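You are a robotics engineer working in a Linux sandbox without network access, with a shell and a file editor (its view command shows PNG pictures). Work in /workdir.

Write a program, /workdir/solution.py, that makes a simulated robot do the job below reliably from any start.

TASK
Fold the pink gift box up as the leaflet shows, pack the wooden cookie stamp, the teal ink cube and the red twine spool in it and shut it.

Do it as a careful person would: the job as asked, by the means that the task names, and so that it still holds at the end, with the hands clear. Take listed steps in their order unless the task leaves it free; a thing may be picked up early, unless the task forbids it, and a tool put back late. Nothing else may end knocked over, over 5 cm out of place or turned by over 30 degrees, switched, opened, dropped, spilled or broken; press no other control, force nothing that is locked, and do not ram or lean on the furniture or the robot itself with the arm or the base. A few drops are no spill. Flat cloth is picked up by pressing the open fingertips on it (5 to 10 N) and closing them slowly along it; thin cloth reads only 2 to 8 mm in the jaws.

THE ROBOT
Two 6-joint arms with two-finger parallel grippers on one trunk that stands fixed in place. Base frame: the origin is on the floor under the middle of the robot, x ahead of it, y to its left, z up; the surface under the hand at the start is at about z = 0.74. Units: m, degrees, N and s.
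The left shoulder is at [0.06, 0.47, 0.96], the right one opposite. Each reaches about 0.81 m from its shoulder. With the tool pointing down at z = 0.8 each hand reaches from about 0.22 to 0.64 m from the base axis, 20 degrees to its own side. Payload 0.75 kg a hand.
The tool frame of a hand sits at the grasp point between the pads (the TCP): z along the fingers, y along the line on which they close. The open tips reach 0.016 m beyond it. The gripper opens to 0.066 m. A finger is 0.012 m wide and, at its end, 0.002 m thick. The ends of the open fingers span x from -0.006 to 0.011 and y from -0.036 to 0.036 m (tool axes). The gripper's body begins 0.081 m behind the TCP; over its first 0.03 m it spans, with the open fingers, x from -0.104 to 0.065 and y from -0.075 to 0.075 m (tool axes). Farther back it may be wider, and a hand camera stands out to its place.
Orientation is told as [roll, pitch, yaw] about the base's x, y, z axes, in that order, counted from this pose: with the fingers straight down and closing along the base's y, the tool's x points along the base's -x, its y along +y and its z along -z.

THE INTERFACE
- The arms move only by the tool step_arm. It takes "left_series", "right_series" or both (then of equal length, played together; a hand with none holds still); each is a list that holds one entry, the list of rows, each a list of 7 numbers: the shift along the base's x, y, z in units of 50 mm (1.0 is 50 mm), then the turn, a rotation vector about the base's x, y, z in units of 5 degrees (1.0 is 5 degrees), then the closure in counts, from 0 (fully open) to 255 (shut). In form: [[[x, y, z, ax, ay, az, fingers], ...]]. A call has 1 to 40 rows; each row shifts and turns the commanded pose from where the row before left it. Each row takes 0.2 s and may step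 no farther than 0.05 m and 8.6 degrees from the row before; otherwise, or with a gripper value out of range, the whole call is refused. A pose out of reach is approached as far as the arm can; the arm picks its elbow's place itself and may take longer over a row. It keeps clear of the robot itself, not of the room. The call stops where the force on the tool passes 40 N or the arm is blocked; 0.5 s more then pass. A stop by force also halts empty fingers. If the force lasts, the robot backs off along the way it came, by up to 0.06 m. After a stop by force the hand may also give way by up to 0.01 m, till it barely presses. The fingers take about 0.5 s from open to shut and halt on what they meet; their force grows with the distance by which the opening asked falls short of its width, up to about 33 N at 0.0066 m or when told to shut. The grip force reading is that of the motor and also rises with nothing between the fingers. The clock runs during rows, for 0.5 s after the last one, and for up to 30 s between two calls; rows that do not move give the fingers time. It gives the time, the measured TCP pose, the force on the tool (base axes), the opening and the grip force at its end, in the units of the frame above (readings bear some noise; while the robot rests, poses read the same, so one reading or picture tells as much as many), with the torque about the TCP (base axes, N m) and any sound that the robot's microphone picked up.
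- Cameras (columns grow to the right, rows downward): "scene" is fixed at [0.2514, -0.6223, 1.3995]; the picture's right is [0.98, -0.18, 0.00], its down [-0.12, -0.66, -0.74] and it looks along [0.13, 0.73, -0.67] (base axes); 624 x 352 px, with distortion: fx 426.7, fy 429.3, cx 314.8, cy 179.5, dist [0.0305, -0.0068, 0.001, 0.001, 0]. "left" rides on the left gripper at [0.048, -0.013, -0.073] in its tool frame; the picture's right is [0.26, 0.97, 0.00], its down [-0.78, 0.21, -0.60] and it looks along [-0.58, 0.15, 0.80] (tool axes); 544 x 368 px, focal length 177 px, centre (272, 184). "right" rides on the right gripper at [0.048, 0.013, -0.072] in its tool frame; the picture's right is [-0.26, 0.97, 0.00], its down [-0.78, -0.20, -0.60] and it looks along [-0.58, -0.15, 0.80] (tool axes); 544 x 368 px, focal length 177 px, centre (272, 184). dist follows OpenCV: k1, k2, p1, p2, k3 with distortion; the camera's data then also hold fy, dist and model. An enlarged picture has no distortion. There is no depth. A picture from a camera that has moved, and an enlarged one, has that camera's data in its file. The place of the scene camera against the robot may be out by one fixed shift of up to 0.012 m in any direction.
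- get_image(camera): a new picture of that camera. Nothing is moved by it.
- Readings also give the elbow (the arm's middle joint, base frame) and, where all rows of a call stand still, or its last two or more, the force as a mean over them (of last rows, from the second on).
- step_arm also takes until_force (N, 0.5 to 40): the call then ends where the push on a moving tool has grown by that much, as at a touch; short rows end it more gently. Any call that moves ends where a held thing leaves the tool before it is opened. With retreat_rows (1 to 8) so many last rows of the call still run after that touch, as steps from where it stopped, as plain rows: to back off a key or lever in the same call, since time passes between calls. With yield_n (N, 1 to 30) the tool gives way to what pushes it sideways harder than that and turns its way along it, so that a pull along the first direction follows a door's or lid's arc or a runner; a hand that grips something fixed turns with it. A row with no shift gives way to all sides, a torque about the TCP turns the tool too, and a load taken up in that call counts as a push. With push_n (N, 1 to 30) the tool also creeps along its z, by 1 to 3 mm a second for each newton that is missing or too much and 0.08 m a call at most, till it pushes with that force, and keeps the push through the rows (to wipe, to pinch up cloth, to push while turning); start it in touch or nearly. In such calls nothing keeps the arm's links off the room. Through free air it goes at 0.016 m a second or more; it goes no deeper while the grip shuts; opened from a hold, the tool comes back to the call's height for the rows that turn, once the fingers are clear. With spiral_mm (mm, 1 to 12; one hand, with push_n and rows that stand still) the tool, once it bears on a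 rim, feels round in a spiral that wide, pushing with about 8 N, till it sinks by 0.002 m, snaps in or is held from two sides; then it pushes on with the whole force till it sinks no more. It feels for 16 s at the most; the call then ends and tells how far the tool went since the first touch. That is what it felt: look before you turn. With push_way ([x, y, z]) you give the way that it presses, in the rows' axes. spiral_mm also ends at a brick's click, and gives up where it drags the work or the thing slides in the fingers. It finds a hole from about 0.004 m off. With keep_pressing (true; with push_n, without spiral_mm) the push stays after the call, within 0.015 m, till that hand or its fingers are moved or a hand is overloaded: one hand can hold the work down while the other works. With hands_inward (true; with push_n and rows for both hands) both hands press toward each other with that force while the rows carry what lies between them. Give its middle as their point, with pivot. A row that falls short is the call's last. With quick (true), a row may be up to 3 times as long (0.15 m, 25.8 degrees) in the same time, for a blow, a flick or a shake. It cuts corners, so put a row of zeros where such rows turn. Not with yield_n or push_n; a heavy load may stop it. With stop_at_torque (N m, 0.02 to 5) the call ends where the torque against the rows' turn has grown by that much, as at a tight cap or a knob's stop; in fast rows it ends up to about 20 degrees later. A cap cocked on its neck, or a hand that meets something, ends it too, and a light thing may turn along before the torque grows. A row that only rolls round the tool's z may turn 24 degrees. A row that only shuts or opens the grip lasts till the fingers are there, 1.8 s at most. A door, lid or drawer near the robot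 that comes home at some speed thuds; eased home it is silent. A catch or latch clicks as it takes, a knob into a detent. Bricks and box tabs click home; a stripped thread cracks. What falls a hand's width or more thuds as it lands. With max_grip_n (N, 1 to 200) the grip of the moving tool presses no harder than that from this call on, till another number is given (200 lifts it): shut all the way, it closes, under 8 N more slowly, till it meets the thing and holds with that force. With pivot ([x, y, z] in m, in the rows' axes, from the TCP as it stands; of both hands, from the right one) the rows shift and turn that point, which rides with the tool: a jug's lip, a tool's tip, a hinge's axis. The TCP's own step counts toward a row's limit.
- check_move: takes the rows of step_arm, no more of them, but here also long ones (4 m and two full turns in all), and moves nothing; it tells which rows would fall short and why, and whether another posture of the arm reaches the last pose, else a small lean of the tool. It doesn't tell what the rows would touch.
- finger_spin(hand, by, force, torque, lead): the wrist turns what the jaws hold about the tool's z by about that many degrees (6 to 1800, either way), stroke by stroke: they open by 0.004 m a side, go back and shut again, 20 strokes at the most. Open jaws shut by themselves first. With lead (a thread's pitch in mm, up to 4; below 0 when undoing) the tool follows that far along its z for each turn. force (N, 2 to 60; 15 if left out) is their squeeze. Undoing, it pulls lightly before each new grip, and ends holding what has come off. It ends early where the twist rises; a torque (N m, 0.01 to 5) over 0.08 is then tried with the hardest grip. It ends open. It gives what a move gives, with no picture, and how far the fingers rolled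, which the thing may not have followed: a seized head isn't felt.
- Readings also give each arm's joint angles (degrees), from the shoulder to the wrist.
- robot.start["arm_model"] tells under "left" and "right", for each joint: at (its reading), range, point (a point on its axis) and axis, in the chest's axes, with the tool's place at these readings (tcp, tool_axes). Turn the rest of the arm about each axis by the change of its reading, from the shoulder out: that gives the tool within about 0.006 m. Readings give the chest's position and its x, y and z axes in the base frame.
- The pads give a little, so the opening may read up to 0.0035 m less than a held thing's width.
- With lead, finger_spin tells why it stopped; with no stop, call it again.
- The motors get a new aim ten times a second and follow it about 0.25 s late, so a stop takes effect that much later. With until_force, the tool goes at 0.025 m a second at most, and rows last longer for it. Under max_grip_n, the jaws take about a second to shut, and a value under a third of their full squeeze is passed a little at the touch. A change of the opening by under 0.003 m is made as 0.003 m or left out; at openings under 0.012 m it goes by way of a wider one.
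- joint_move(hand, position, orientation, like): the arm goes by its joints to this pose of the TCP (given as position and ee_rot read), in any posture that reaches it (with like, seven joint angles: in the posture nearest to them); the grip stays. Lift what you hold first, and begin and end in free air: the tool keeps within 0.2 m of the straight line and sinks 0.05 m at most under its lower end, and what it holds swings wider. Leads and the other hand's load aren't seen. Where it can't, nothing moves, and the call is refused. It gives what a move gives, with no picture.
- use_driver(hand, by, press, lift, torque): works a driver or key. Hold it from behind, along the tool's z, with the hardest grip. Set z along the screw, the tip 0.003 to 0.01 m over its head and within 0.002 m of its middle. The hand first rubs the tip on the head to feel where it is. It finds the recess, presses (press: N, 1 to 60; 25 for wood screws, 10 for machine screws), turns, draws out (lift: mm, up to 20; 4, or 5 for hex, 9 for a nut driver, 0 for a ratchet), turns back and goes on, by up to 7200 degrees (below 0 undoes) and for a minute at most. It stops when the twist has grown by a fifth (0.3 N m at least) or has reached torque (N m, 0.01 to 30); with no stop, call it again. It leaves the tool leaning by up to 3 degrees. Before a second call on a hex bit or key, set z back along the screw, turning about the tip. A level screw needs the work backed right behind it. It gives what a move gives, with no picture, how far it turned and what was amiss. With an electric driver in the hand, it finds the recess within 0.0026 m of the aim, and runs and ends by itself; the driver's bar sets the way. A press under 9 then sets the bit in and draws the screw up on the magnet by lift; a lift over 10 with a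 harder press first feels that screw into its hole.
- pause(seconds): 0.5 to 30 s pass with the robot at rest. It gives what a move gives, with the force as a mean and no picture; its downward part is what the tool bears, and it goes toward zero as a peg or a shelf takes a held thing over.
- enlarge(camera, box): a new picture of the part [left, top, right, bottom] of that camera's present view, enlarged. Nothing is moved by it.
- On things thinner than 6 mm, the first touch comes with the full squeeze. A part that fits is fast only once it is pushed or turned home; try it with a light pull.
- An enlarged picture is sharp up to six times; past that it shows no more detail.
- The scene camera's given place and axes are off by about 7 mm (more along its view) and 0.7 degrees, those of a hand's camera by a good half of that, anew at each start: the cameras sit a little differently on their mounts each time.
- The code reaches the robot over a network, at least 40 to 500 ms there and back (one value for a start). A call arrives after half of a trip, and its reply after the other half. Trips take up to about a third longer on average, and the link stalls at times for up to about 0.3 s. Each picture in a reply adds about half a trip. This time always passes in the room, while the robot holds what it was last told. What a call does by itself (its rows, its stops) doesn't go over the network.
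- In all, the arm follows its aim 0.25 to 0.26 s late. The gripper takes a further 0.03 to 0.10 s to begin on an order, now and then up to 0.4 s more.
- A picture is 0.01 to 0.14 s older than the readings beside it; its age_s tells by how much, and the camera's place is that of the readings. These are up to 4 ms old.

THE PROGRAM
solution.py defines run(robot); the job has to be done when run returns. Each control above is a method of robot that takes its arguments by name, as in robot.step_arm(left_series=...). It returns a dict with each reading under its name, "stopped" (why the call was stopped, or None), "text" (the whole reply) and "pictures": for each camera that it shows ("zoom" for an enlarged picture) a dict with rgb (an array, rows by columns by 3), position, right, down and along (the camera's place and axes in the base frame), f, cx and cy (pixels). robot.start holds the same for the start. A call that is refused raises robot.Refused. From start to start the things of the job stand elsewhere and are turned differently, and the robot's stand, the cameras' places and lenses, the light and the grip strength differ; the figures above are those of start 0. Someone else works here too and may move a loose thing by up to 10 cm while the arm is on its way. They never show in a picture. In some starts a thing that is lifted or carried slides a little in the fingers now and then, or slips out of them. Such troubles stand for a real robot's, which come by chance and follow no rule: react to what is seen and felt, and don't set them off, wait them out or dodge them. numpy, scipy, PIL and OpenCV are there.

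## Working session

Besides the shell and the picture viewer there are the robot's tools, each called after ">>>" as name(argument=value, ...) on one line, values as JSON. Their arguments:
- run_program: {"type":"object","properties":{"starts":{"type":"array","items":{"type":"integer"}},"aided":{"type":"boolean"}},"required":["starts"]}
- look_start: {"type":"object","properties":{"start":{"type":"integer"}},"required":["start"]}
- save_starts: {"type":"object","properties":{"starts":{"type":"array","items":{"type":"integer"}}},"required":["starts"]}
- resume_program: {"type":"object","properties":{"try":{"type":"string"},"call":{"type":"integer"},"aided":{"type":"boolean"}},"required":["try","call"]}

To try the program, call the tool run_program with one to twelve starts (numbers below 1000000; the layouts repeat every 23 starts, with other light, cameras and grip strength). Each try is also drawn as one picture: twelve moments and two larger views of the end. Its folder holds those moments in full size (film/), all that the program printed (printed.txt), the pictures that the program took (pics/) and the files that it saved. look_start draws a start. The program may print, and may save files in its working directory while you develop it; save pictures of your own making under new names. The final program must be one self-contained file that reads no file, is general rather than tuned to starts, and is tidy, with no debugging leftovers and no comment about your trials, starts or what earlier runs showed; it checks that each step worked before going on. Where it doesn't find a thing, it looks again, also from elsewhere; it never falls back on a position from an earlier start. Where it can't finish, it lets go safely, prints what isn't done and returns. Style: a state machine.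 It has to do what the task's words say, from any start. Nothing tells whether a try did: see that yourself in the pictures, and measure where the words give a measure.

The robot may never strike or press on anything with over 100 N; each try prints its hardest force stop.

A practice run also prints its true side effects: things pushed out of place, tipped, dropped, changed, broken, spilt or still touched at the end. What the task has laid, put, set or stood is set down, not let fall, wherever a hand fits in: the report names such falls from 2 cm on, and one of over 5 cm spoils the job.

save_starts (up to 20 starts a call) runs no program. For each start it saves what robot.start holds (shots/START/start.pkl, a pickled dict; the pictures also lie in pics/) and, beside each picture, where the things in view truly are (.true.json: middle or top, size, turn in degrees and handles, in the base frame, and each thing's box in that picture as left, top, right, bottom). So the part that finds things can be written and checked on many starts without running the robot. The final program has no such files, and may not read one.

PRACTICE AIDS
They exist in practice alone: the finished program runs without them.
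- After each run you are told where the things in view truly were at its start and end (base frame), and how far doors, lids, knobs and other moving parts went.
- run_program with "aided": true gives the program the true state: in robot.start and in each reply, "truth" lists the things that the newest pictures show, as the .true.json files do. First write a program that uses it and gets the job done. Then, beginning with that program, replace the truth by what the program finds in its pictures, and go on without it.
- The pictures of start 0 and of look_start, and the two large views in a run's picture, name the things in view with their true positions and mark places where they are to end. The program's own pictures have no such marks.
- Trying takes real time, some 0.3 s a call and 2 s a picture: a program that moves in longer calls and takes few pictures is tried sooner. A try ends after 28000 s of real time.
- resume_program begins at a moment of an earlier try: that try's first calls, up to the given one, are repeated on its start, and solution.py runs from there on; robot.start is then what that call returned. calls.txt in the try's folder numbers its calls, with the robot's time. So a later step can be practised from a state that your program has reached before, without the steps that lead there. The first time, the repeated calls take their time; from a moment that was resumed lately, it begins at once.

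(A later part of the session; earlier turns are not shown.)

>>> run_program(starts=[1,2,4,5,8,18], aided=true)

```text
start 1: the program ran to its end; ended at 876 s after 412 calls; force stops 0; side effects: none; picture: runs/075_start1/film.png
truly, at the start (base frame, m): pink gift box middle [0.297, 0.128, 0.741], turned -98.0 degrees; wooden cookie stamp middle [0.381, -0.301, 0.753], turned 43.0 degrees; pink gift box inside top [0.301, 0.127, 0.743], turned -98.0 degrees; teal ink cube middle [0.329, -0.246, 0.753], turned 43.0 degrees; red twine spool middle [0.278, -0.192, 0.753], turned 43.0 degrees; narrow kit tray middle [0.329, -0.246, 0.745], turned 43.0 degrees; pink gift box right inner wall middle [0.27, -0.065, 0.741], turned to 0.0 degrees (shut 90.0, open 0.0); pink gift box right outer wall middle [0.28, 0.004, 0.741], turned to -0.0 degrees (shut 90.0, open 0.0); pink gift box right wall top middle [0.275, -0.031, 0.741], turned to 0.0 degrees (shut 90.0, open 0.0); pink gift box right back ear middle [0.37, 0.0, 0.741], turned to 0.0 degrees (shut 90.0, open 0.0); pink gift box right front ear middle [0.193, 0.025, 0.741], turned to -0.0 degrees (shut 90.0, open 0.0); pink gift box back wall middle [0.387, 0.115, 0.741], turned to -0.0 degrees (shut 90.0, open 0.0); pink gift box front wall middle [0.208, 0.14, 0.741], turned to 0.0 degrees (shut 90.0, open 0.0); pink gift box right lid wing middle [0.461, -0.002, 0.741], turned to 0.0 degrees (shut 90.0, open 0.0); pink gift box lid middle [0.475, 0.103, 0.741], turned to -0.0 degrees (shut 90.0, open 0.0); pink gift box left outer wall middle [0.315, 0.251, 0.741], turned to -0.0 degrees (shut 90.0, open 0.0)
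truly, at the end (base frame, m): pink gift box middle [0.375, 0.223, 0.742], turned 82.0 degrees; wooden cookie stamp middle [0.381, -0.301, 0.753], turned 43.0 degrees; pink gift box inside top [0.371, 0.223, 0.743], turned 82.0 degrees; teal ink cube middle [0.329, -0.246, 0.753], turned 43.0 degrees; red twine spool middle [0.278, -0.192, 0.753], turned 43.0 degrees; pink gift box right lid wing middle [0.333, 0.335, 0.863], turned to 0.0 degrees (shut 90.0, open 0.0); pink gift box tuck flap middle [0.32, 0.23, 0.947], turned to 0.4 degrees (shut 90.0, open 0.0); pink gift box lid middle [0.318, 0.231, 0.862], turned to 0.1 degrees (shut 90.0, open 0.0); pink gift box right back ear middle [0.355, 0.317, 0.771], turned to 88.0 degrees (shut 90.0, open 0.0); narrow kit tray middle [0.329, -0.246, 0.745], turned 43.0 degrees; pink gift box right front ear middle [0.42, 0.308, 0.772], turned to 88.7 degrees (shut 90.0, open 0.0); pink gift box right wall top middle [0.397, 0.381, 0.742], turned to 0.8 degrees (shut 90.0, open 0.0); pink gift box right inner wall middle [0.402, 0.415, 0.742], turned to 0.8 degrees (shut 90.0, open 0.0); pink gift box right outer wall middle [0.392, 0.346, 0.742], turned to -0.0 degrees (shut 90.0, open 0.0); pink gift box back wall middle [0.317, 0.231, 0.773], turned to 90.8 degrees (shut 90.0, open 0.0); pink gift box left lid wing middle [0.302, 0.127, 0.863], turned to -2.7 degrees (shut 90.0, open 0.0)
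truly, parts that move: pink gift box right inner wall turns from 90 (shut) to 0 (open) degrees: 0 at the start, 0 to 1 on the way, 0.8 at the end; pink gift box right outer wall turns from 90 (shut) to 0 (open) degrees: -0 at the start, -0.4 to 2.5 on the way, -0 at the end; pink gift box right wall top turns from 90 (shut) to 0 (open) degrees: 0 at the start, -0.3 to 3.5 on the way, 0.8 at the end; pink gift box right back ear turns from 90 (shut) to 0 (open) degrees: 0 at the start, -2.5 to 152.8 on the way, 88 at the end; pink gift box right front ear turns from 90 (shut) to 0 (open) degrees: -0 at the start, -44.1 to 149.2 on the way, 88.7 at the end; pink gift box back wall turns from 90 (shut) to 0 (open) degrees: -0 at the start, -0.1 to 92.3 on the way, 90.8 at the end; pink gift box front wall turns from 90 (shut) to 0 (open) degrees: 0 at the start, 0 to 152.4 on the way, 89.4 at the end; pink gift box right lid wing turns from 90 (shut) to 0 (open) degrees: 0 at the start, 0 to 0 on the way, 0 at the end
  F=17 B=69 |358 247 -63  ~ 0.96 err -1.4 -0.4 0.2 B69:-6 lid-0:+7 chk 1.00/74
[178 353s] erect_front
     B=62 lid=9 |343 254 -61 tilt2 ~ 0.96 err -2.4 0.4 0.2 B62:-3 chk 0.92/279
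     F=64 B=58 |341 257 -62 tilt1 ~ 0.99 err -0.7 1.0 0.1 B58:-3 lid11:+3
[202 401s] set_front
     F=91 B=61 Lfe=-21 Rfe=-21 |343 254 -63 tilt3 ~ 0.89 err 0.1 3.0 0.7 F91:+4 B61:-4 lid11:+7
     B=90 lid=0 |342 261 -61  ~ 0.98 err -0.7 -1.5 0.0 
[218 442s] fold_back_ear
     B=82 lid=7 |360 253 -33  ~ 0.87 err -1.0 -2.1 -0.2 
     Lbe=87 |358 253 -32  ~ 0.93 err -1.0 -2.2 -0.2 
[235 483s] fold_front_ear
     B=88 lid=2 |357 252 -32  ~ 0.93 err -0.4 -2.2 -0.0 
     F=86 Lfe=79 |357 252 -32  ~ 0.91 err -0.9 -1.5 -0.1 
[250 517s] curl_side
     F=83 Lo=50 Lt=21 Li=1 |351 254 -32  ~ 0.96 err -0.7 -2.1 0.1 
[265 548s] square_walls
     B=88 |352 249 -62  ~ 0.98 err -3.0 -1.7 -0.1 
     B=92 lid=-1 |353 250 -62  ~ 0.99 err -1.4 -2.2 0.1 
     F=90 |355 250 -64  ~ 0.73 err 0.6 0.1 -0.1 
[287 593s] roll_side
  [298] SOUND heard click, click
     Lfe=90 Lbe=90 Lo=89 Lt=85 Li=95 |351 254 -63  ~ 0.97 err -0.9 -0.2 0.0 
     Lt=79 Li=100 Rfe=-18 |348 257 -62  ~ 0.94 err -0.3 -0.9 0.1 Lt79:+6 Li100:-5
[314 649s] fold_back_ear
     B=91 Rfe=-21 |364 220 -188  ~ 0.94 err -0.1 -0.5 -0.0 Lt79:+6 Li100:-5 chk 0.99/316
     B=91 Rfe=-18 |365 222 -187  ~ 0.95 err 0.0 -0.5 0.2 Lt79:+6 Li100:-5 chk 0.97/392
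     Rbe=86 |366 222 -187  ~ 0.95 err -1.3 -2.8 -0.4 Lt79:+6 Li100:-5
[353 728s] fold_front_ear
     Rfe=-1 |367 222 -188  ~ 0.90 err -4.4 -2.1 -1.3 Lt79:+6 Li100:-5
[364 755s] fold_front_ear
  cost 1.1 left ['right front ear'] post 0.04 (d0.53 pitch50 slack22) right back ear/fing46@8:-0 front/fing64@8:3
     Rfe=-1 |367 222 -188  ~ 0.93 err -4.2 -2.5 -1.4 Lt79:+6 Li100:-5
[373 780s] fold_front_ear
  cost 1.1 left ['right front ear'] post 0.04 (d0.53 pitch50 slack22) right back ear/fing46@8:-0 front/fing64@8:4
     Rfe=-1 |367 222 -188  ~ 0.91 err -5.0 -2.2 -1.5 Lt79:+6 Li100:-5
[384 806s] fold_front_ear
  cost 1.1 left ['right front ear'] post 0.04 (d0.53 pitch50 slack22) right back ear/fing46@8:-0 front/fing64@8:4
     Rfe=-1 |367 222 -188  ~ 0.91 err -4.4 -2.1 -1.4 Lt79:+6 Li100:-5
[394 832s] fold_front_ear
  cost 1.1 left ['right front ear'] post 0.04 (d0.53 pitch50 slack22) right back ear/fing46@8:-0 front/fing64@8:4
     Rfe=-1 |367 222 -188  ~ 0.93 err -4.4 -2.7 -1.4 Lt79:+6 Li100:-5
[402 855s] fold_front_ear
Not done: the step fold_front_ear and those after it.
[412 875s] end, real 1615s

start 2: the program ran to its end; ended at 1295 s after 652 calls; force stops 0; side effects: none; picture: runs/075_start2/film.png
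truly, at the start (base frame, m): pink gift box middle [0.321, 0.235, 0.741], turned -66.0 degrees; wooden cookie stamp middle [0.287, -0.069, 0.753], turned -177.0 degrees; pink gift box inside top [0.325, 0.236, 0.743], turned -66.0 degrees; teal ink cube middle [0.29, -0.143, 0.753], turned -177.0 degrees; red twine spool middle [0.293, -0.218, 0.753], turned -177.0 degrees; pink gift box lid middle [0.486, 0.307, 0.741], turned to -0.0 degrees (shut 90.0, open 0.0); pink gift box back wall middle [0.404, 0.271, 0.741], turned to -0.0 degrees (shut 90.0, open 0.0); pink gift box left lid wing middle [0.444, 0.404, 0.741], turned to 0.0 degrees (shut 90.0, open 0.0); pink gift box left back ear middle [0.356, 0.377, 0.741], turned to 0.0 degrees (shut 90.0, open 0.0); pink gift box tuck flap middle [0.564, 0.342, 0.741], turned to -0.0 degrees (shut 90.0, open 0.0); pink gift box right lid wing middle [0.529, 0.211, 0.741], turned to 0.0 degrees (shut 90.0, open 0.0); pink gift box right back ear middle [0.45, 0.164, 0.741], turned to 0.0 degrees (shut 90.0, open 0.0); pink gift box left outer wall middle [0.271, 0.349, 0.741], turned to -0.0 degrees (shut 90.0, open 0.0); pink gift box left wall top middle [0.257, 0.381, 0.741], turned to 0.0 degrees (shut 90.0, open 0.0); pink gift box right outer wall middle [0.372, 0.12, 0.741], turned to -0.0 degrees (shut 90.0, open 0.0); pink gift box left inner wall middle [0.243, 0.412, 0.741], turned to 0.0 degrees (shut 90.0, open 0.0)
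truly, at the end (base frame, m): pink gift box middle [0.352, 0.229, 0.741], turned 82.0 degrees; pink gift box right lid wing middle [0.365, 0.305, 0.821], turned to 103.3 degrees (shut 90.0, open 0.0); pink gift box right wall top middle [0.364, 0.319, 0.805], turned to 80.2 degrees (shut 90.0, open 0.0); pink gift box lid middle [0.34, 0.231, 0.839], turned to 52.4 degrees (shut 90.0, open 0.0); pink gift box right outer wall middle [0.364, 0.322, 0.773], turned to 89.6 degrees (shut 90.0, open 0.0); pink gift box tuck flap middle [0.412, 0.221, 0.862], turned to 58.9 degrees (shut 90.0, open 0.0); pink gift box back wall middle [0.294, 0.237, 0.773], turned to 91.2 degrees (shut 90.0, open 0.0); narrow kit tray middle [0.289, -0.143, 0.745], turned -177.0 degrees; pink gift box front wall middle [0.41, 0.221, 0.773], turned to 90.4 degrees (shut 90.0, open 0.0); pink gift box left wall top middle [0.34, 0.14, 0.805], turned to 78.4 degrees (shut 90.0, open 0.0); pink gift box left outer wall middle [0.339, 0.137, 0.773], turned to 89.7 degrees (shut 90.0, open 0.0)
truly, parts that move: pink gift box lid turns from 90 (shut) to 0 (open) degrees: -0 at the start, -1.1 to 85.1 on the way, 52.4 at the end; pink gift box back wall turns from 90 (shut) to 0 (open) degrees: -0 at the start, -0 to 92.3 on the way, 91.2 at the end; pink gift box left lid wing turns from 90 (shut) to 0 (open) degrees: 0 at the start, -21.1 to 172 on the way, 103.3 at the end; pink gift box left back ear turns from 90 (shut) to 0 (open) degrees: 0 at the start, -0.6 to 158.3 on the way, 89.5 at the end; pink gift box tuck flap turns from 90 (shut) to 0 (open) degrees: -0 at the start, -0 to 115.2 on the way, 58.9 at the end; pink gift box right lid wing turns from 90 (shut) to 0 (open) degrees: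 0 at the start, 0 to 172 on the way, 103.3 at the end; pink gift box right back ear turns from 90 (shut) to 0 (open) degrees: 0 at the start, -0.8 to 157.3 on the way, 89.5 at the end; pink gift box left outer wall turns from 90 (shut) to 0 (open) degrees: -0 at the start, -0 to 90.5 on the way, 89.7 at the end
 5 (left hand): the held thing left the tool
  [299] SOUND heard click, click
     Lfe=90 Lo=90 Lt=85 Li=95 |355 245 -63  ~ 0.95 err -0.3 2.4 0.0 
     Lt=78 Li=101 |353 246 -63  ~ 0.96 err 0.7 1.5 -0.0 Lt78:+6 Li101:-6
[317 663s] fold_back_ear
     B=90 |363 221 -188  ~ 0.96 err 0.3 0.9 -0.1 Lt78:+6 Li101:-6 chk 0.99/313
     B=90 |363 222 -188  ~ 0.79 err 0.5 -0.2 0.2 Lt78:+6 Li101:-6 chk 0.97/360
     Rbe=90 |363 223 -188  ~ 0.92 err -0.9 -0.0 -0.4 Lt78:+6 Li101:-6
[354 739s] fold_front_ear
     Rfe=85 |363 223 -188  ~ 0.98 err 0.4 -0.2 0.1 Lt78:+6 Li101:-6
[365 766s] curl_side
     Ro=49 Rt=26 Ri=2 |368 220 -189  ~ 0.98 err -1.5 -1.2 -0.1 Lt78:+6 Li101:-6
[377 794s] square_walls
     F=90 |368 220 -189  ~ 0.98 err 0.1 -0.7 -0.1 Lt78:+6 Li101:-6
[380 799s] roll_side
  [398] SOUND heard click, click
     Rfe=90 Ro=88 Rt=85 Ri=95 |368 221 -189  ~ 0.99 err 2.1 -1.7 0.1 Lt78:+7 Li101:-6
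[411 858s] fetch_item
     cube 1.08 [ 296. -147.] err -1 2 yaw -3 tilt0
[434 899s] stow_item
     B=90 |366 224 -189  ~ 0.99 err 1.6 -0.3 0.1 Lt78:+7 Li101:-6
     cube 1.10 [401.  37.] err 1 -0 yaw -2 tilt0
     cube 0.87 [341. 195.] err 4 -2 yaw 22 tilt0
[456 936s] fetch_item
     spool 1.06 [ 298. -221.] err -0 3 yaw -6 tilt0
[477 978s] stow_item
     B=90 |366 224 -189  ~ 0.99 err 1.7 -0.5 0.1 Lt78:+7 Li101:-6
     spool 1.08 [308.  29.] err 0 0 yaw -18 tilt0
     spool 1.07 [347. 254.] err 0 1 yaw 0 tilt0
[499 1014s] fetch_item
     stamp 1.38 [294. -74.] err 0 0 yaw -3 tilt0
[522 1055s] stow_item
     B=90 |366 224 -188  ~ 0.98 err 1.7 -0.7 0.0 Lt78:+7 Li101:-6
     stamp 1.14 [269.  35.] err 0 1 yaw -3 tilt0
     stamp 1.40 [386. 220.] err 1 1 yaw -3 tilt0
[545 1094s] crease_tuck
     Rt=80 |366 224 -188  ~ 0.99 err 1.6 -1.1 0.1 Lt78:+7 Li101:-6 Rt80:+5
     Rt=85 |365 224 -188  ~ 0.99 err 0.0 -0.7 -0.1 Lt78:+7 Li101:-6 chk 0.98/270
     tuck=60 Lw=0 |372 218 -191  ~ 0.96 err 1.3 0.2 0.3 B90:-3 lid-1:+4 Lt78:+7 Li101:-6
[584 1152s] fold_right_wing
     Lt=85 Li=95 Lw=0 Rt=80 Ri=99 Rw=172 |371 217 -190 tilt1 ~ 0.98 err 1.3 0.9 -0.4 B90:-7 lid-1:+9 Lw0:+4 Rt80:+5 Ri99:-4
[601 1187s] fold_left_wing
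     tuck=60 Lt=78 Li=101 Lw=172 Rt=85 Ri=95 Rw=104 |369 221 -189 tilt1 ~ 1.00 err 3.2 -1.2 -0.1 F90:-3 B90:-4 lid0:+4 Lt78:+7 Li101:-6
[616 1215s] shut_lid
[642 1265s] check_lid
     lid=52 Lw=103 Rt=80 Ri=99 |365 222 -189  ~ 0.57 0.46 0.51 err 0.6 -0.1 0.1 B91:-6 lid52:+8 tuck59:+31 Lt78:+7 Li101:-6 Rt80:+5 Ri99:-4
Not done: the lid is not shut.
[652 1295s] end, real 2291s

start 4: the program ran to its end; ended at 466 s after 240 calls; force stops 0; side effects: none; picture: runs/075_start4/film.png
truly, at the start (base frame, m): pink gift box middle [0.305, 0.045, 0.741], turned -90.0 degrees; wooden cookie stamp middle [0.425, -0.234, 0.753], turned 170.0 degrees; pink gift box inside top [0.309, 0.045, 0.743], turned -90.0 degrees; teal ink cube middle [0.413, -0.308, 0.753], turned 170.0 degrees; red twine spool middle [0.4, -0.382, 0.753], turned 170.0 degrees; pink gift box right outer wall middle [0.305, -0.08, 0.741], turned to -0.0 degrees (shut 90.0, open 0.0); pink gift box front wall middle [0.214, 0.045, 0.741], turned to 0.0 degrees (shut 90.0, open 0.0); pink gift box right front ear middle [0.215, -0.071, 0.741], turned to -0.0 degrees (shut 90.0, open 0.0); pink gift box back wall middle [0.395, 0.045, 0.741], turned to -0.0 degrees (shut 90.0, open 0.0); pink gift box right wall top middle [0.304, -0.115, 0.741], turned to 0.0 degrees (shut 90.0, open 0.0); pink gift box right back ear middle [0.394, -0.072, 0.741], turned to 0.0 degrees (shut 90.0, open 0.0); pink gift box right inner wall middle [0.304, -0.149, 0.741], turned to 0.0 degrees (shut 90.0, open 0.0); pink gift box left outer wall middle [0.305, 0.17, 0.741], turned to -0.0 degrees (shut 90.0, open 0.0); pink gift box left front ear middle [0.216, 0.161, 0.741], turned to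 -0.0 degrees (shut 90.0, open 0.0); pink gift box left back ear middle [0.394, 0.161, 0.741], turned to 0.0 degrees (shut 90.0, open 0.0); pink gift box lid middle [0.484, 0.044, 0.741], turned to -0.0 degrees (shut 90.0, open 0.0)
truly, at the end (base frame, m): pink gift box middle [0.35, 0.253, 0.741], turned -152.0 degrees; wooden cookie stamp middle [0.425, -0.234, 0.753], turned 170.0 degrees; pink gift box inside top [0.352, 0.25, 0.743], turned -152.0 degrees; teal ink cube middle [0.413, -0.308, 0.753], turned 170.0 degrees; red twine spool middle [0.4, -0.382, 0.753], turned 170.0 degrees; pink gift box front wall middle [0.308, 0.333, 0.746], turned to 8.3 degrees (shut 90.0, open 0.0); pink gift box left front ear middle [0.412, 0.386, 0.746], turned to 0.0 degrees (shut 90.0, open 0.0); narrow kit tray middle [0.413, -0.308, 0.745], turned 170.0 degrees; pink gift box lid middle [0.401, 0.158, 0.852], turned to -0.1 degrees (shut 90.0, open 0.0); pink gift box tuck flap middle [0.417, 0.128, 0.93], turned to 0.1 degrees (shut 90.0, open 0.0); pink gift box right front ear middle [0.206, 0.277, 0.746], turned to 1.1 degrees (shut 90.0, open 0.0); pink gift box left lid wing middle [0.494, 0.206, 0.852], turned to -2.8 degrees (shut 90.0, open 0.0); pink gift box left outer wall middle [0.461, 0.312, 0.742], turned to 0.2 degrees (shut 90.0, open 0.0); pink gift box back wall middle [0.384, 0.19, 0.771], turned to 66.4 degrees (shut 90.0, open 0.0); pink gift box left wall top middle [0.492, 0.328, 0.742], turned to -0.0 degrees (shut 90.0, open 0.0); pink gift box right lid wing middle [0.307, 0.109, 0.853], turned to 0.7 degrees (shut 90.0, open 0.0)
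truly, parts that move: pink gift box right outer wall turns from 90 (shut) to 0 (open) degrees: -0 at the start, -0.1 to 0.7 on the way, 0.2 at the end; pink gift box front wall turns from 90 (shut) to 0 (open) degrees: 0 at the start, 0 to 25.6 on the way, 8.3 at the end; pink gift box right front ear turns from 90 (shut) to 0 (open) degrees: -0 at the start, -0 to 1.4 on the way, 1.1 at the end; pink gift box back wall turns from 90 (shut) to 0 (open) degrees: -0 at the start, -0.2 to 86.9 on the way, 66.4 at the end; pink gift box right wall top turns from 90 (shut) to 0 (open) degrees: 0 at the start, -0.3 to 0 on the way, -0.2 at the end; pink gift box right back ear turns from 90 (shut) to 0 (open) degrees: 0 at the start, -1.8 to 0.6 on the way, -1.3 at the end; pink gift box right inner wall turns from 90 (shut) to 0 (open) degrees: 0 at the start, 0 to 0.3 on the way, 0.3 at the end; pink gift box left outer wall turns from 90 (shut) to 0 (open) degrees: -0 at the start, -0 to 0.6 on the way, 0.2 at the end
[0 0s] find_box
[6 3s] calibrate
  calib 14 misfit 0.25 [[-0.7, -0.2, 0.6, -1.4, 2.2, 2.4], [0.8, -0.0, -0.6, 1.6, -1.7, -3.3]]
  gauge [-4.43  5.64]
[56 111s] find_items
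     cube 1.18 [ 419. -300.] err 1 1 yaw 1 tilt0
     spool 1.05 [ 407. -374.] err 1 1 yaw 40 tilt0
     stamp 1.25 [ 430. -224.] err 1 3 yaw 4 tilt0
[60 125s] lay_out
     B=-0 |290 222 3  ~ 1.00 err -0.2 0.3 -0.0  chk 0.96/267
[74 152s] lay_out
[74 152s] crease_wing
     Lw=21 |290 222 3  ~ 1.00 err -0.1 0.8 -0.1  chk 1.00/87
[94 189s] raise_back
     B=75 Lw=-3 |293 241 -2  ~ 0.95 err 0.7 0.4 0.1  chk 0.89/219
[119 250s] crease_front
     B=76 |356 239 -62  ~ 0.84 err 1.3 0.8 0.1  chk 0.90/143
     F=0 B=74 |352 245 -62  ~ 0.96 err -1.5 1.3 0.2 B74:-3 chk 0.99/81
[154 312s] crease_front
     F=-0 B=74 |349 249 -61  ~ 0.97 err -1.5 1.0 0.1 B74:-4 lid1:+4 chk 1.00/68
[174 348s] crease_front
     F=0 B=73 |347 253 -61  ~ 0.96 err -1.8 1.5 0.0 B73:-5 lid1:+5 chk 0.98/67
[194 384s] crease_front
     F=0 B=73 |345 257 -61  ~ 0.97 err -1.8 1.1 0.1 B73:-5 lid1:+5 chk 0.99/70
[214 421s] crease_front
     F=8 B=66 |345 259 -61  ~ 0.95 err -1.4 1.2 0.1 B66:-6 lid-0:+7 chk 0.99/65
[232 451s] crease_front
Not done: the step crease_front and those after it.
[240 466s] end, real 621s

start 5: the program ran to its end; ended at 1213 s after 564 calls; force stops 0; side effects: none; picture: runs/075_start5/film.png
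truly, at the start (base frame, m): pink gift box middle [0.431, 0.269, 0.741], turned -88.0 degrees; wooden cookie stamp middle [0.358, -0.082, 0.753], turned -109.0 degrees; pink gift box inside top [0.435, 0.27, 0.743], turned -88.0 degrees; teal ink cube middle [0.429, -0.106, 0.753], turned -109.0 degrees; red twine spool middle [0.5, -0.13, 0.753], turned -109.0 degrees; pink gift box front wall middle [0.341, 0.266, 0.741], turned to 0.0 degrees (shut 90.0, open 0.0); pink gift box left front ear middle [0.338, 0.382, 0.741], turned to -0.0 degrees (shut 90.0, open 0.0); pink gift box right front ear middle [0.346, 0.15, 0.741], turned to -0.0 degrees (shut 90.0, open 0.0); pink gift box left outer wall middle [0.426, 0.394, 0.741], turned to -0.0 degrees (shut 90.0, open 0.0); narrow kit tray middle [0.429, -0.106, 0.745], turned -109.0 degrees; pink gift box right outer wall middle [0.436, 0.145, 0.741], turned to -0.0 degrees (shut 90.0, open 0.0); pink gift box left wall top middle [0.425, 0.429, 0.741], turned to 0.0 degrees (shut 90.0, open 0.0); pink gift box back wall middle [0.522, 0.273, 0.741], turned to -0.0 degrees (shut 90.0, open 0.0); pink gift box right wall top middle [0.437, 0.11, 0.741], turned to 0.0 degrees (shut 90.0, open 0.0); pink gift box left back ear middle [0.516, 0.389, 0.741], turned to 0.0 degrees (shut 90.0, open 0.0); pink gift box left inner wall middle [0.424, 0.463, 0.741], turned to 0.0 degrees (shut 90.0, open 0.0)
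truly, at the end (base frame, m): pink gift box middle [0.35, 0.299, 0.741], turned -151.0 degrees; wooden cookie stamp middle [0.358, -0.082, 0.753], turned -109.0 degrees; pink gift box inside top [0.352, 0.295, 0.743], turned -151.0 degrees; teal ink cube middle [0.429, -0.106, 0.753], turned -109.0 degrees; pink gift box tuck flap middle [0.402, 0.202, 0.941], turned to 0.2 degrees (shut 90.0, open 0.0); pink gift box front wall middle [0.321, 0.351, 0.773], turned to 89.4 degrees (shut 90.0, open 0.0); pink gift box left inner wall middle [0.442, 0.348, 0.808], turned to 70.9 degrees (shut 90.0, open 0.0); pink gift box lid middle [0.392, 0.22, 0.858], turned to 0.5 degrees (shut 90.0, open 0.0); pink gift box left front ear middle [0.415, 0.371, 0.772], turned to 86.3 degrees (shut 90.0, open 0.0); pink gift box right front ear middle [0.217, 0.303, 0.772], turned to -17.6 degrees (shut 90.0, open 0.0); pink gift box left lid wing middle [0.485, 0.269, 0.859], turned to -2.9 degrees (shut 90.0, open 0.0); pink gift box right lid wing middle [0.3, 0.17, 0.859], turned to 1.3 degrees (shut 90.0, open 0.0); pink gift box left outer wall middle [0.449, 0.353, 0.766], turned to 50.6 degrees (shut 90.0, open 0.0); pink gift box back wall middle [0.382, 0.24, 0.772], turned to 75.3 degrees (shut 90.0, open 0.0); pink gift box right outer wall middle [0.24, 0.239, 0.742], turned to 0.5 degrees (shut 90.0, open 0.0); pink gift box right back ear middle [0.28, 0.184, 0.771], turned to -1.1 degrees (shut 90.0, open 0.0)
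truly, parts that move: pink gift box front wall turns from 90 (shut) to 0 (open) degrees: 0 at the start, 0 to 151.8 on the way, 89.4 at the end; pink gift box left front ear turns from 90 (shut) to 0 (open) degrees: -0 at the start, -42.4 to 137.1 on the way, 86.3 at the end; pink gift box right front ear turns from 90 (shut) to 0 (open) degrees: -0 at the start, -21.6 to 1.3 on the way, -17.6 at the end; pink gift box left outer wall turns from 90 (shut) to 0 (open) degrees: -0 at the start, -2.6 to 91.1 on the way, 50.6 at the end; pink gift box right outer wall turns from 90 (shut) to 0 (open) degrees: -0 at the start, -0.1 to 2.5 on the way, 0.5 at the end; pink gift box left wall top turns from 90 (shut) to 0 (open) degrees: 0 at the start, 0 to 68.9 on the way, 38 at the end; pink gift box back wall turns from 90 (shut) to 0 (open) degrees: -0 at the start, -0.1 to 92.6 on the way, 75.3 at the end; pink gift box right wall top turns from 90 (shut) to 0 (open) degrees: 0 at the start, -0.3 to 1.2 on the way, 1 at the end
117 255s] crease_front
     B=76 |352 239 -61  ~ 0.99 err -2.1 -0.8 -0.3  chk 0.91/114
     F=5 B=74 |350 243 -61  ~ 0.95 err -1.4 -0.1 0.0 F5:+4 B74:-4 lid1:+4 chk 1.00/82
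[151 324s] crease_front
     F=18 B=74 |349 244 -62  ~ 0.95 err -1.1 0.0 0.0 B74:-4 lid1:+5 chk 1.00/82
[171 363s] erect_front
     B=70 lid=5 |349 246 -62  ~ 0.99 err -0.6 0.3 -0.2  chk 0.98/310
     F=63 Rfe=-4 |348 248 -62  ~ 0.94 err -0.3 0.3 -0.1 Rfe-4:+4
[197 415s] set_front
     F=90 Lfe=-20 Rfe=-21 |347 249 -62  ~ 0.97 err 0.0 0.5 -0.0 lid7:+5
     B=93 lid=-3 |348 252 -61  ~ 0.97 err -0.1 -0.5 -0.2 
[216 460s] fold_back_ear
     B=84 lid=5 |362 250 -33 tilt1 ~ 0.98 err -1.1 -1.9 -0.4 
     Lbe=89 |361 249 -33  ~ 0.95 err -0.6 -0.9 -0.2 
[233 501s] fold_front_ear
     F=86 lid=7 Lfe=78 |360 248 -32  ~ 0.94 err -0.3 -0.2 -0.1 
[244 529s] curl_side
     F=83 Lo=50 Lt=21 Li=1 |359 250 -32  ~ 0.98 err -1.3 -1.2 0.0 
[259 562s] square_walls
     B=90 lid=0 |360 240 -62 tilt1 ~ 0.81 err -3.2 -0.7 0.3 B90:-7 lid0:+7
     B=92 |359 246 -61 tilt1 ~ 0.67 0.75 err -2.0 -1.0 0.1 
     F=90 |361 246 -63 tilt1 ~ 0.87 err -1.1 -0.4 -0.3 
[284 614s] roll_side
  [291] row 5 (left hand): the held thing left the tool
     Lo=49 Lt=60 Li=50 |355 250 -62 tilt1 ~ 0.95 err 1.3 1.4 -0.2 
[327 701s] square_walls
     B=92 Rw=4 |355 259 -61 tilt1 ~ 0.98 err -1.8 -0.3 0.3 Rw4:-4
     F=90 |358 260 -63 tilt1 ~ 0.79 err 0.4 0.3 -0.4 
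[343 739s] roll_side
     Lo=48 Lt=65 Li=45 |353 265 -63 tilt1 ~ 0.94 err 1.8 1.4 -0.1 lid-1:+4
[382 820s] square_walls
     B=92 |353 274 -61 tilt1 ~ 0.99 err -1.9 -0.5 0.4 Rw4:-4
     F=90 |356 275 -63 tilt1 ~ 0.78 err 0.7 0.5 -0.3 
[396 855s] roll_side
     Lo=48 Lt=65 Li=45 |352 279 -63 tilt1 ~ 0.94 err 1.6 1.0 -0.2 lid-1:+3
[433 932s] square_walls
     B=81 lid=8 Lt=38 Li=71 |344 253 -62 tilt1 ~ 0.61 0.48 0.49 err 0.2 1.5 0.5 lid8:+5 Lt38:+27 Li71:-26
     B=92 lid=-1 Lt=65 Li=45 |343 262 -60 tilt1 ~ 0.99 err -4.0 -1.5 0.2 lid-1:+3
     F=90 Rw=-0 |345 263 -62 tilt1 ~ 0.76 err 0.6 0.6 -0.4 
[458 989s] roll_side
  [465] row 5 (left hand): the held thing left the tool
     Lo=48 Lt=65 Li=45 |343 266 -62 tilt1 ~ 0.94 err 1.4 1.0 -0.2 
[501 1074s] square_walls
     B=92 Rw=4 |343 275 -61 tilt1 ~ 0.98 err -2.1 -0.7 0.3 Rw4:-4
     F=90 |346 275 -62 tilt1 ~ 0.77 err 0.5 0.5 -0.4 
[515 1109s] roll_side
     Lo=48 Lt=65 Li=45 |343 280 -62 tilt1 ~ 0.93 err 1.8 0.9 -0.2 lid-0:+3
[554 1188s] square_walls
Not done: the step square_walls and those after it.
[564 1212s] end, real 2349s

start 8: the program ran to its end; ended at 1687 s after 869 calls; force stops 0; side effects: none; picture: runs/075_start8/film.png
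truly, at the start (base frame, m): pink gift box middle [0.331, -0.007, 0.741], turned -65.0 degrees; wooden cookie stamp middle [0.293, -0.263, 0.753], turned -124.0 degrees; pink gift box inside top [0.334, -0.005, 0.743], turned -65.0 degrees; teal ink cube middle [0.356, -0.305, 0.753], turned -124.0 degrees; red twine spool middle [0.418, -0.346, 0.753], turned -124.0 degrees; pink gift box back wall middle [0.413, 0.032, 0.741], turned to -0.0 degrees (shut 90.0, open 0.0); pink gift box left outer wall middle [0.278, 0.107, 0.741], turned to -0.0 degrees (shut 90.0, open 0.0); pink gift box left back ear middle [0.362, 0.136, 0.741], turned to 0.0 degrees (shut 90.0, open 0.0); pink gift box front wall middle [0.249, -0.045, 0.741], turned to 0.0 degrees (shut 90.0, open 0.0); pink gift box right outer wall middle [0.383, -0.12, 0.741], turned to -0.0 degrees (shut 90.0, open 0.0); pink gift box left wall top middle [0.263, 0.138, 0.741], turned to 0.0 degrees (shut 90.0, open 0.0); pink gift box right back ear middle [0.46, -0.074, 0.741], turned to 0.0 degrees (shut 90.0, open 0.0); pink gift box lid middle [0.493, 0.069, 0.741], turned to -0.0 degrees (shut 90.0, open 0.0); pink gift box left front ear middle [0.201, 0.061, 0.741], turned to -0.0 degrees (shut 90.0, open 0.0); pink gift box left lid wing middle [0.45, 0.165, 0.741], turned to 0.0 degrees (shut 90.0, open 0.0); pink gift box right front ear middle [0.299, -0.149, 0.741], turned to -0.0 degrees (shut 90.0, open 0.0)
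truly, at the end (base frame, m): pink gift box right wall top middle [0.383, 0.31, 0.805], turned to 79.8 degrees (shut 90.0, open 0.0); pink gift box right lid wing middle [0.38, 0.296, 0.78], turned to 103.2 degrees (shut 90.0, open 0.0); pink gift box right outer wall middle [0.383, 0.313, 0.773], turned to 89.6 degrees (shut 90.0, open 0.0); pink gift box right inner wall middle [0.382, 0.306, 0.775], turned to 99.4 degrees (shut 90.0, open 0.0); narrow kit tray middle [0.355, -0.305, 0.745], turned -124.0 degrees; pink gift box lid middle [0.365, 0.221, 0.803], turned to 90.9 degrees (shut 90.0, open 0.0); pink gift box back wall middle [0.308, 0.232, 0.773], turned to 91.1 degrees (shut 90.0, open 0.0); pink gift box front wall middle [0.424, 0.21, 0.773], turned to 89.3 degrees (shut 90.0, open 0.0); pink gift box left wall top middle [0.348, 0.132, 0.805], turned to 78.0 degrees (shut 90.0, open 0.0); pink gift box left inner wall middle [0.349, 0.136, 0.775], turned to 101.2 degrees (shut 90.0, open 0.0); pink gift box left outer wall middle [0.347, 0.129, 0.773], turned to 89.7 degrees (shut 90.0, open 0.0)
truly, parts that move: pink gift box back wall turns from 90 (shut) to 0 (open) degrees: -0 at the start, -0.1 to 92.3 on the way, 91.1 at the end; pink gift box left outer wall turns from 90 (shut) to 0 (open) degrees: -0 at the start, -2.9 to 90.7 on the way, 89.7 at the end; pink gift box left back ear turns from 90 (shut) to 0 (open) degrees: 0 at the start, -0.8 to 160.3 on the way, 89.5 at the end; pink gift box front wall turns from 90 (shut) to 0 (open) degrees: 0 at the start, 0 to 154.3 on the way, 89.3 at the end; pink gift box right outer wall turns from 90 (shut) to 0 (open) degrees: -0 at the start, -0 to 90.4 on the way, 89.6 at the end; pink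 gift box left wall top turns from 90 (shut) to 0 (open) degrees: 0 at the start, -0.2 to 79.5 on the way, 78 at the end; pink gift box right back ear turns from 90 (shut) to 0 (open) degrees: 0 at the start, -0.9 to 155.9 on the way, 89.5 at the end; pink gift box lid turns from 90 (shut) to 0 (open) degrees: -0 at the start, -1.9 to 90.9 on the way, 90.9 at the end
i=95 |350 270 -64  ~ 0.98 err -1.6 0.8 0.1 Lt78:+7
     Li=101 |351 270 -64  ~ 0.96 err -0.7 0.4 0.2 Lt78:+7 Li101:-6
[541 1080s] fold_back_ear
     B=91 Li=95 |364 221 -189  ~ 0.99 err -1.4 0.1 -0.1 Lt78:+7 chk 0.99/311
     B=91 Li=101 |365 222 -189  ~ 0.99 err -0.9 -0.1 0.1 Lt78:+7 Li101:-6 chk 1.00/404
     Rbe=90 |366 222 -189  ~ 0.92 err -1.6 -1.3 -0.3 Lt78:+7 Li101:-6
[574 1149s] fold_front_ear
     Rfe=85 |366 222 -189  ~ 0.93 err -0.7 -0.6 0.3 Lt78:+7 Li101:-6
[585 1175s] curl_side
     Ro=49 Rt=20 Ri=1 Rw=0 |369 220 -189  ~ 0.96 err -2.1 -1.2 -0.0 Lt78:+7 Li101:-6
[600 1206s] square_walls
     F=90 |369 220 -189  ~ 0.98 err -0.6 -1.6 0.4 Lt78:+7 Li101:-6
[603 1210s] roll_side
  [607] row 33 (left hand): the held thing left the tool
  [622] SOUND heard click, click
     Rfe=90 Ro=88 Rt=80 Ri=95 |369 219 -190  ~ 0.99 err 0.0 -1.6 0.2 Lt78:+7 Li101:-6 Rt80:+5
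[636 1269s] fetch_item
     cube 1.00 [ 364. -304.] err -0 1 yaw 1 tilt0
[658 1310s] stow_item
     Rt=85 |372 220 -189  ~ 0.99 err 0.6 -1.4 -0.0 Lt78:+7 Li101:-6
     cube 1.11 [302. -40.] err 1 0 yaw 4 tilt0
     cube 0.90 [345. 193.] err 1 0 yaw -2 tilt0
[679 1345s] fetch_item
     spool 1.09 [ 427. -345.] err 1 1 yaw -5 tilt0
[701 1388s] stow_item
     B=91 |372 220 -189  ~ 0.99 err 0.4 -1.0 -0.0 Lt78:+7 Li101:-6
     spool 1.09 [261. -41.] err -0 0 yaw 25 tilt0
     spool 1.08 [348. 253.] err -1 1 yaw 32 tilt0
[724 1425s] fetch_item
     stamp 1.31 [ 302. -262.] err 0 0 yaw 4 tilt0
[745 1473s] stow_item
     B=91 |372 220 -189  ~ 0.99 err 0.4 -1.7 -0.0 Lt78:+7 Li101:-6
     stamp 0.93 [274.  36.] err 0 -0 yaw 0 tilt0
     stamp 1.41 [390. 216.] err -1 1 yaw 0 tilt0
[767 1509s] crease_tuck
     B=91 |372 220 -189  ~ 0.99 err 0.4 -1.0 -0.0 Lt78:+7 Li101:-6
     Rt=80 |372 220 -189  ~ 0.99 err -0.9 -0.6 0.3 Lt78:+7 Li101:-6 Rt80:+5 chk 1.00/261
     tuck=56 Rt=85 |379 215 -192  ~ 0.99 err -0.4 -1.1 0.4 Lt78:+7 Li101:-6
[806 1568s] fold_right_wing
     Li=95 Lw=0 Rt=80 Ri=100 Rw=172 |382 213 -192 tilt1 ~ 0.97 err 1.3 0.9 0.1 B90:-7 lid0:+8 Lt78:+7 Lw0:+4 Rt80:+5 Ri100:-4
[823 1602s] fold_left_wing
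     tuck=56 Li=101 Lw=172 Rt=85 Ri=95 Rw=104 |380 217 -190  ~ 0.88 err 0.3 -0.4 0.4 lid0:+6 tuck56:-11 Lt78:+7 Li101:-6 Rw104:+3
[839 1629s] shut_lid
  [845] row 1 (left hand): the held thing left the tool
[863 1677s] check_lid
     lid=91 tuck=89 Li=95 Lw=104 Rt=80 Ri=99 |374 221 -191  ~ 0.99 err -1.1 -1.0 0.0 Lt78:+7 Rt80:+5 Ri99:-4 Rw103:+4
The box is packed and shut.
[869 1686s] end, real 3186s

start 18: the program ran to its end; ended at 1341 s after 572 calls; force stops 0; side effects: none; picture: runs/075_start18/film.png
truly, at the start (base frame, m): pink gift box middle [0.351, 0.095, 0.741], turned -51.0 degrees; wooden cookie stamp middle [0.299, -0.249, 0.753], turned -143.0 degrees; pink gift box inside top [0.355, 0.098, 0.743], turned -51.0 degrees; teal ink cube middle [0.343, -0.31, 0.753], turned -143.0 degrees; red twine spool middle [0.388, -0.37, 0.753], turned -143.0 degrees; narrow kit tray middle [0.343, -0.31, 0.745], turned -143.0 degrees; pink gift box front wall middle [0.281, 0.039, 0.741], turned to 0.0 degrees (shut 90.0, open 0.0); pink gift box right front ear middle [0.354, -0.051, 0.741], turned to -0.0 degrees (shut 90.0, open 0.0); pink gift box right outer wall middle [0.429, -0.002, 0.741], turned to -0.0 degrees (shut 90.0, open 0.0); pink gift box left front ear middle [0.209, 0.131, 0.741], turned to -0.0 degrees (shut 90.0, open 0.0); pink gift box right wall top middle [0.451, -0.03, 0.741], turned to 0.0 degrees (shut 90.0, open 0.0); pink gift box left outer wall middle [0.273, 0.193, 0.741], turned to -0.0 degrees (shut 90.0, open 0.0); pink gift box right inner wall middle [0.473, -0.056, 0.741], turned to 0.0 degrees (shut 90.0, open 0.0); pink gift box back wall middle [0.422, 0.152, 0.741], turned to -0.0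 degrees (shut 90.0, open 0.0); pink gift box right back ear middle [0.494, 0.06, 0.741], turned to 0.0 degrees (shut 90.0, open 0.0); pink gift box left wall top middle [0.252, 0.22, 0.741], turned to 0.0 degrees (shut 90.0, open 0.0)
truly, at the end (base frame, m): pink gift box middle [0.336, 0.282, 0.741], turned -155.0 degrees; wooden cookie stamp middle [0.299, -0.249, 0.753], turned -143.0 degrees; pink gift box inside top [0.338, 0.279, 0.743], turned -155.0 degrees; teal ink cube middle [0.343, -0.31, 0.753], turned -143.0 degrees; red twine spool middle [0.388, -0.37, 0.753], turned -143.0 degrees; pink gift box tuck flap middle [0.38, 0.188, 0.942], turned to 1.0 degrees (shut 90.0, open 0.0); pink gift box front wall middle [0.311, 0.335, 0.773], turned to 90.9 degrees (shut 90.0, open 0.0); pink gift box left inner wall middle [0.43, 0.326, 0.807], turned to 69.8 degrees (shut 90.0, open 0.0); pink gift box lid middle [0.373, 0.205, 0.859], turned to 0.1 degrees (shut 90.0, open 0.0); narrow kit tray middle [0.343, -0.31, 0.745], turned -143.0 degrees; pink gift box left front ear middle [0.405, 0.35, 0.771], turned to 87.5 degrees (shut 90.0, open 0.0); pink gift box left lid wing middle [0.468, 0.248, 0.859], turned to -2.8 degrees (shut 90.0, open 0.0); pink gift box right front ear middle [0.204, 0.297, 0.772], turned to -25.5 degrees (shut 90.0, open 0.0); pink gift box right lid wing middle [0.277, 0.16, 0.86], turned to 1.3 degrees (shut 90.0, open 0.0); pink gift box left outer wall middle [0.439, 0.33, 0.766], turned to 51.0 degrees (shut 90.0, open 0.0); pink gift box back wall middle [0.364, 0.222, 0.772], turned to 77.1 degrees (shut 90.0, open 0.0)
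truly, parts that move: pink gift box front wall turns from 90 (shut) to 0 (open) degrees: 0 at the start, 0 to 154.1 on the way, 90.9 at the end; pink gift box right front ear turns from 90 (shut) to 0 (open) degrees: -0 at the start, -26.4 to 1.4 on the way, -25.5 at the end; pink gift box right outer wall turns from 90 (shut) to 0 (open) degrees: -0 at the start, -0.8 to 2.6 on the way, 0.4 at the end; pink gift box left front ear turns from 90 (shut) to 0 (open) degrees: -0 at the start, -50.6 to 138.5 on the way, 87.5 at the end; pink gift box right wall top turns from 90 (shut) to 0 (open) degrees: 0 at the start, -0.3 to 8.9 on the way, 1 at the end; pink gift box left outer wall turns from 90 (shut) to 0 (open) degrees: -0 at the start, -3.4 to 90.4 on the way, 51 at the end; pink gift box right inner wall turns from 90 (shut) to 0 (open) degrees: 0 at the start, 0 to 0.5 on the way, 0.4 at the end; pink gift box back wall turns from 90 (shut) to 0 (open) degrees: -0 at the start, -0.1 to 92.3 on the way, 77.1 at the end
81
[161 377s] erect_front
     B=71 lid=4 |352 242 -61  ~ 0.99 err -0.5 0.2 0.0  chk 0.99/332
     F=64 |351 244 -61  ~ 0.98 err 0.4 0.1 0.2 
[187 435s] set_front
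     F=92 B=68 Lfe=-26 Rfe=-26 |350 244 -61  ~ 0.97 err 0.6 0.2 0.2 lid6:+3
     B=91 lid=-1 |351 248 -61 tilt1 ~ 0.97 err -0.2 0.4 0.3 
[206 484s] fold_back_ear
     B=74 lid=13 |353 252 -33  ~ 0.62 0.97 err -0.1 -0.1 0.2 
     B=91 lid=-2 |351 253 -32 tilt1 ~ 0.99 err -1.4 1.7 0.2 B91:-4 lid-2:+5
     Lbe=89 |352 254 -33 tilt1 ~ 0.97 err -1.0 -2.0 0.7 
[230 543s] fold_front_ear
  cost 0.9 left ['left front ear'] post 0.04 (d0.38 pitch25 slack31) left back ear/fing46@8:0 front/fing64@8:4
     F=87 Lfe=77 |351 255 -32 tilt1 ~ 0.94 err -2.4 -1.9 0.2 
[245 586s] curl_side
     F=84 Lo=50 Lt=26 Li=2 |349 256 -32  ~ 0.98 err -2.2 -1.2 -0.1 
[259 627s] square_walls
     B=90 |359 244 -62 tilt1 ~ 0.91 err -3.4 -0.6 0.3 
     B=92 |358 246 -62 tilt1 ~ 0.91 err -2.9 -0.2 0.1 
     F=88 |360 247 -63 tilt1 ~ 0.90 err -1.5 -0.7 -0.1 
[281 677s] roll_side
  [288] row 5 (left hand): the held thing left the tool
     Lo=52 Lt=55 Li=50 |356 250 -63 tilt1 ~ 0.92 err 1.1 2.3 -0.1 lid-0:+3
[324 770s] square_walls
     B=92 Rw=3 |355 258 -62 tilt1 ~ 0.96 err -1.2 0.7 1.3 Rw3:-3
     F=92 |358 258 -64 tilt1 ~ 0.79 err -0.1 0.1 -0.1 
[340 812s] roll_side
  [346] row 25 (left hand): the held thing left the tool
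     B=89 Lo=52 Lt=55 Li=50 |356 261 -64 tilt1 ~ 0.94 err 1.3 2.2 0.0 lid1:+3
[383 906s] square_walls
     B=92 |355 268 -63 tilt1 ~ 0.99 err -2.4 0.3 1.4 Rw3:-3
     F=92 |358 268 -65 tilt1 ~ 0.80 err -0.3 -0.1 -0.2 
[399 948s] roll_side
     Lo=52 Lt=55 Li=50 |355 272 -64 tilt1 ~ 0.91 err 1.6 2.2 -0.1 lid-1:+4
[436 1032s] square_walls
     B=78 lid=10 Lt=41 Li=70 |344 256 -62 tilt1 ~ 0.65 0.80 err 0.8 1.6 0.3 B78:+4 lid10:-5 Lt41:+14 Li70:-20
     B=92 lid=-1 Lt=55 |343 262 -61 tilt1 ~ 0.96 err -3.4 -0.9 -0.0 Li70:-20 Rw4:-4
     F=92 Li=50 |346 262 -62 tilt1 ~ 0.76 err 0.7 0.3 -0.1 
[460 1087s] roll_side
  [467] row 5 (left hand): the held thing left the tool
     Lo=49 Lt=65 Li=45 |343 265 -62 tilt1 ~ 0.96 err 0.7 1.4 -0.1 
[503 1181s] square_walls
     B=92 |343 273 -61 tilt1 ~ 0.99 err -2.4 -0.9 0.4 Rw4:-4
     F=92 |346 272 -63 tilt1 ~ 0.77 err 0.7 0.3 -0.1 
[519 1221s] roll_side
  [526] row 5 (left hand): the held thing left the tool
     Lo=48 Lt=65 Li=45 |343 276 -63 tilt1 ~ 0.95 err 0.5 1.3 -0.1 
[562 1314s] square_walls
Not done: the step square_walls and those after it.
[572 1340s] end, real 2573s
```

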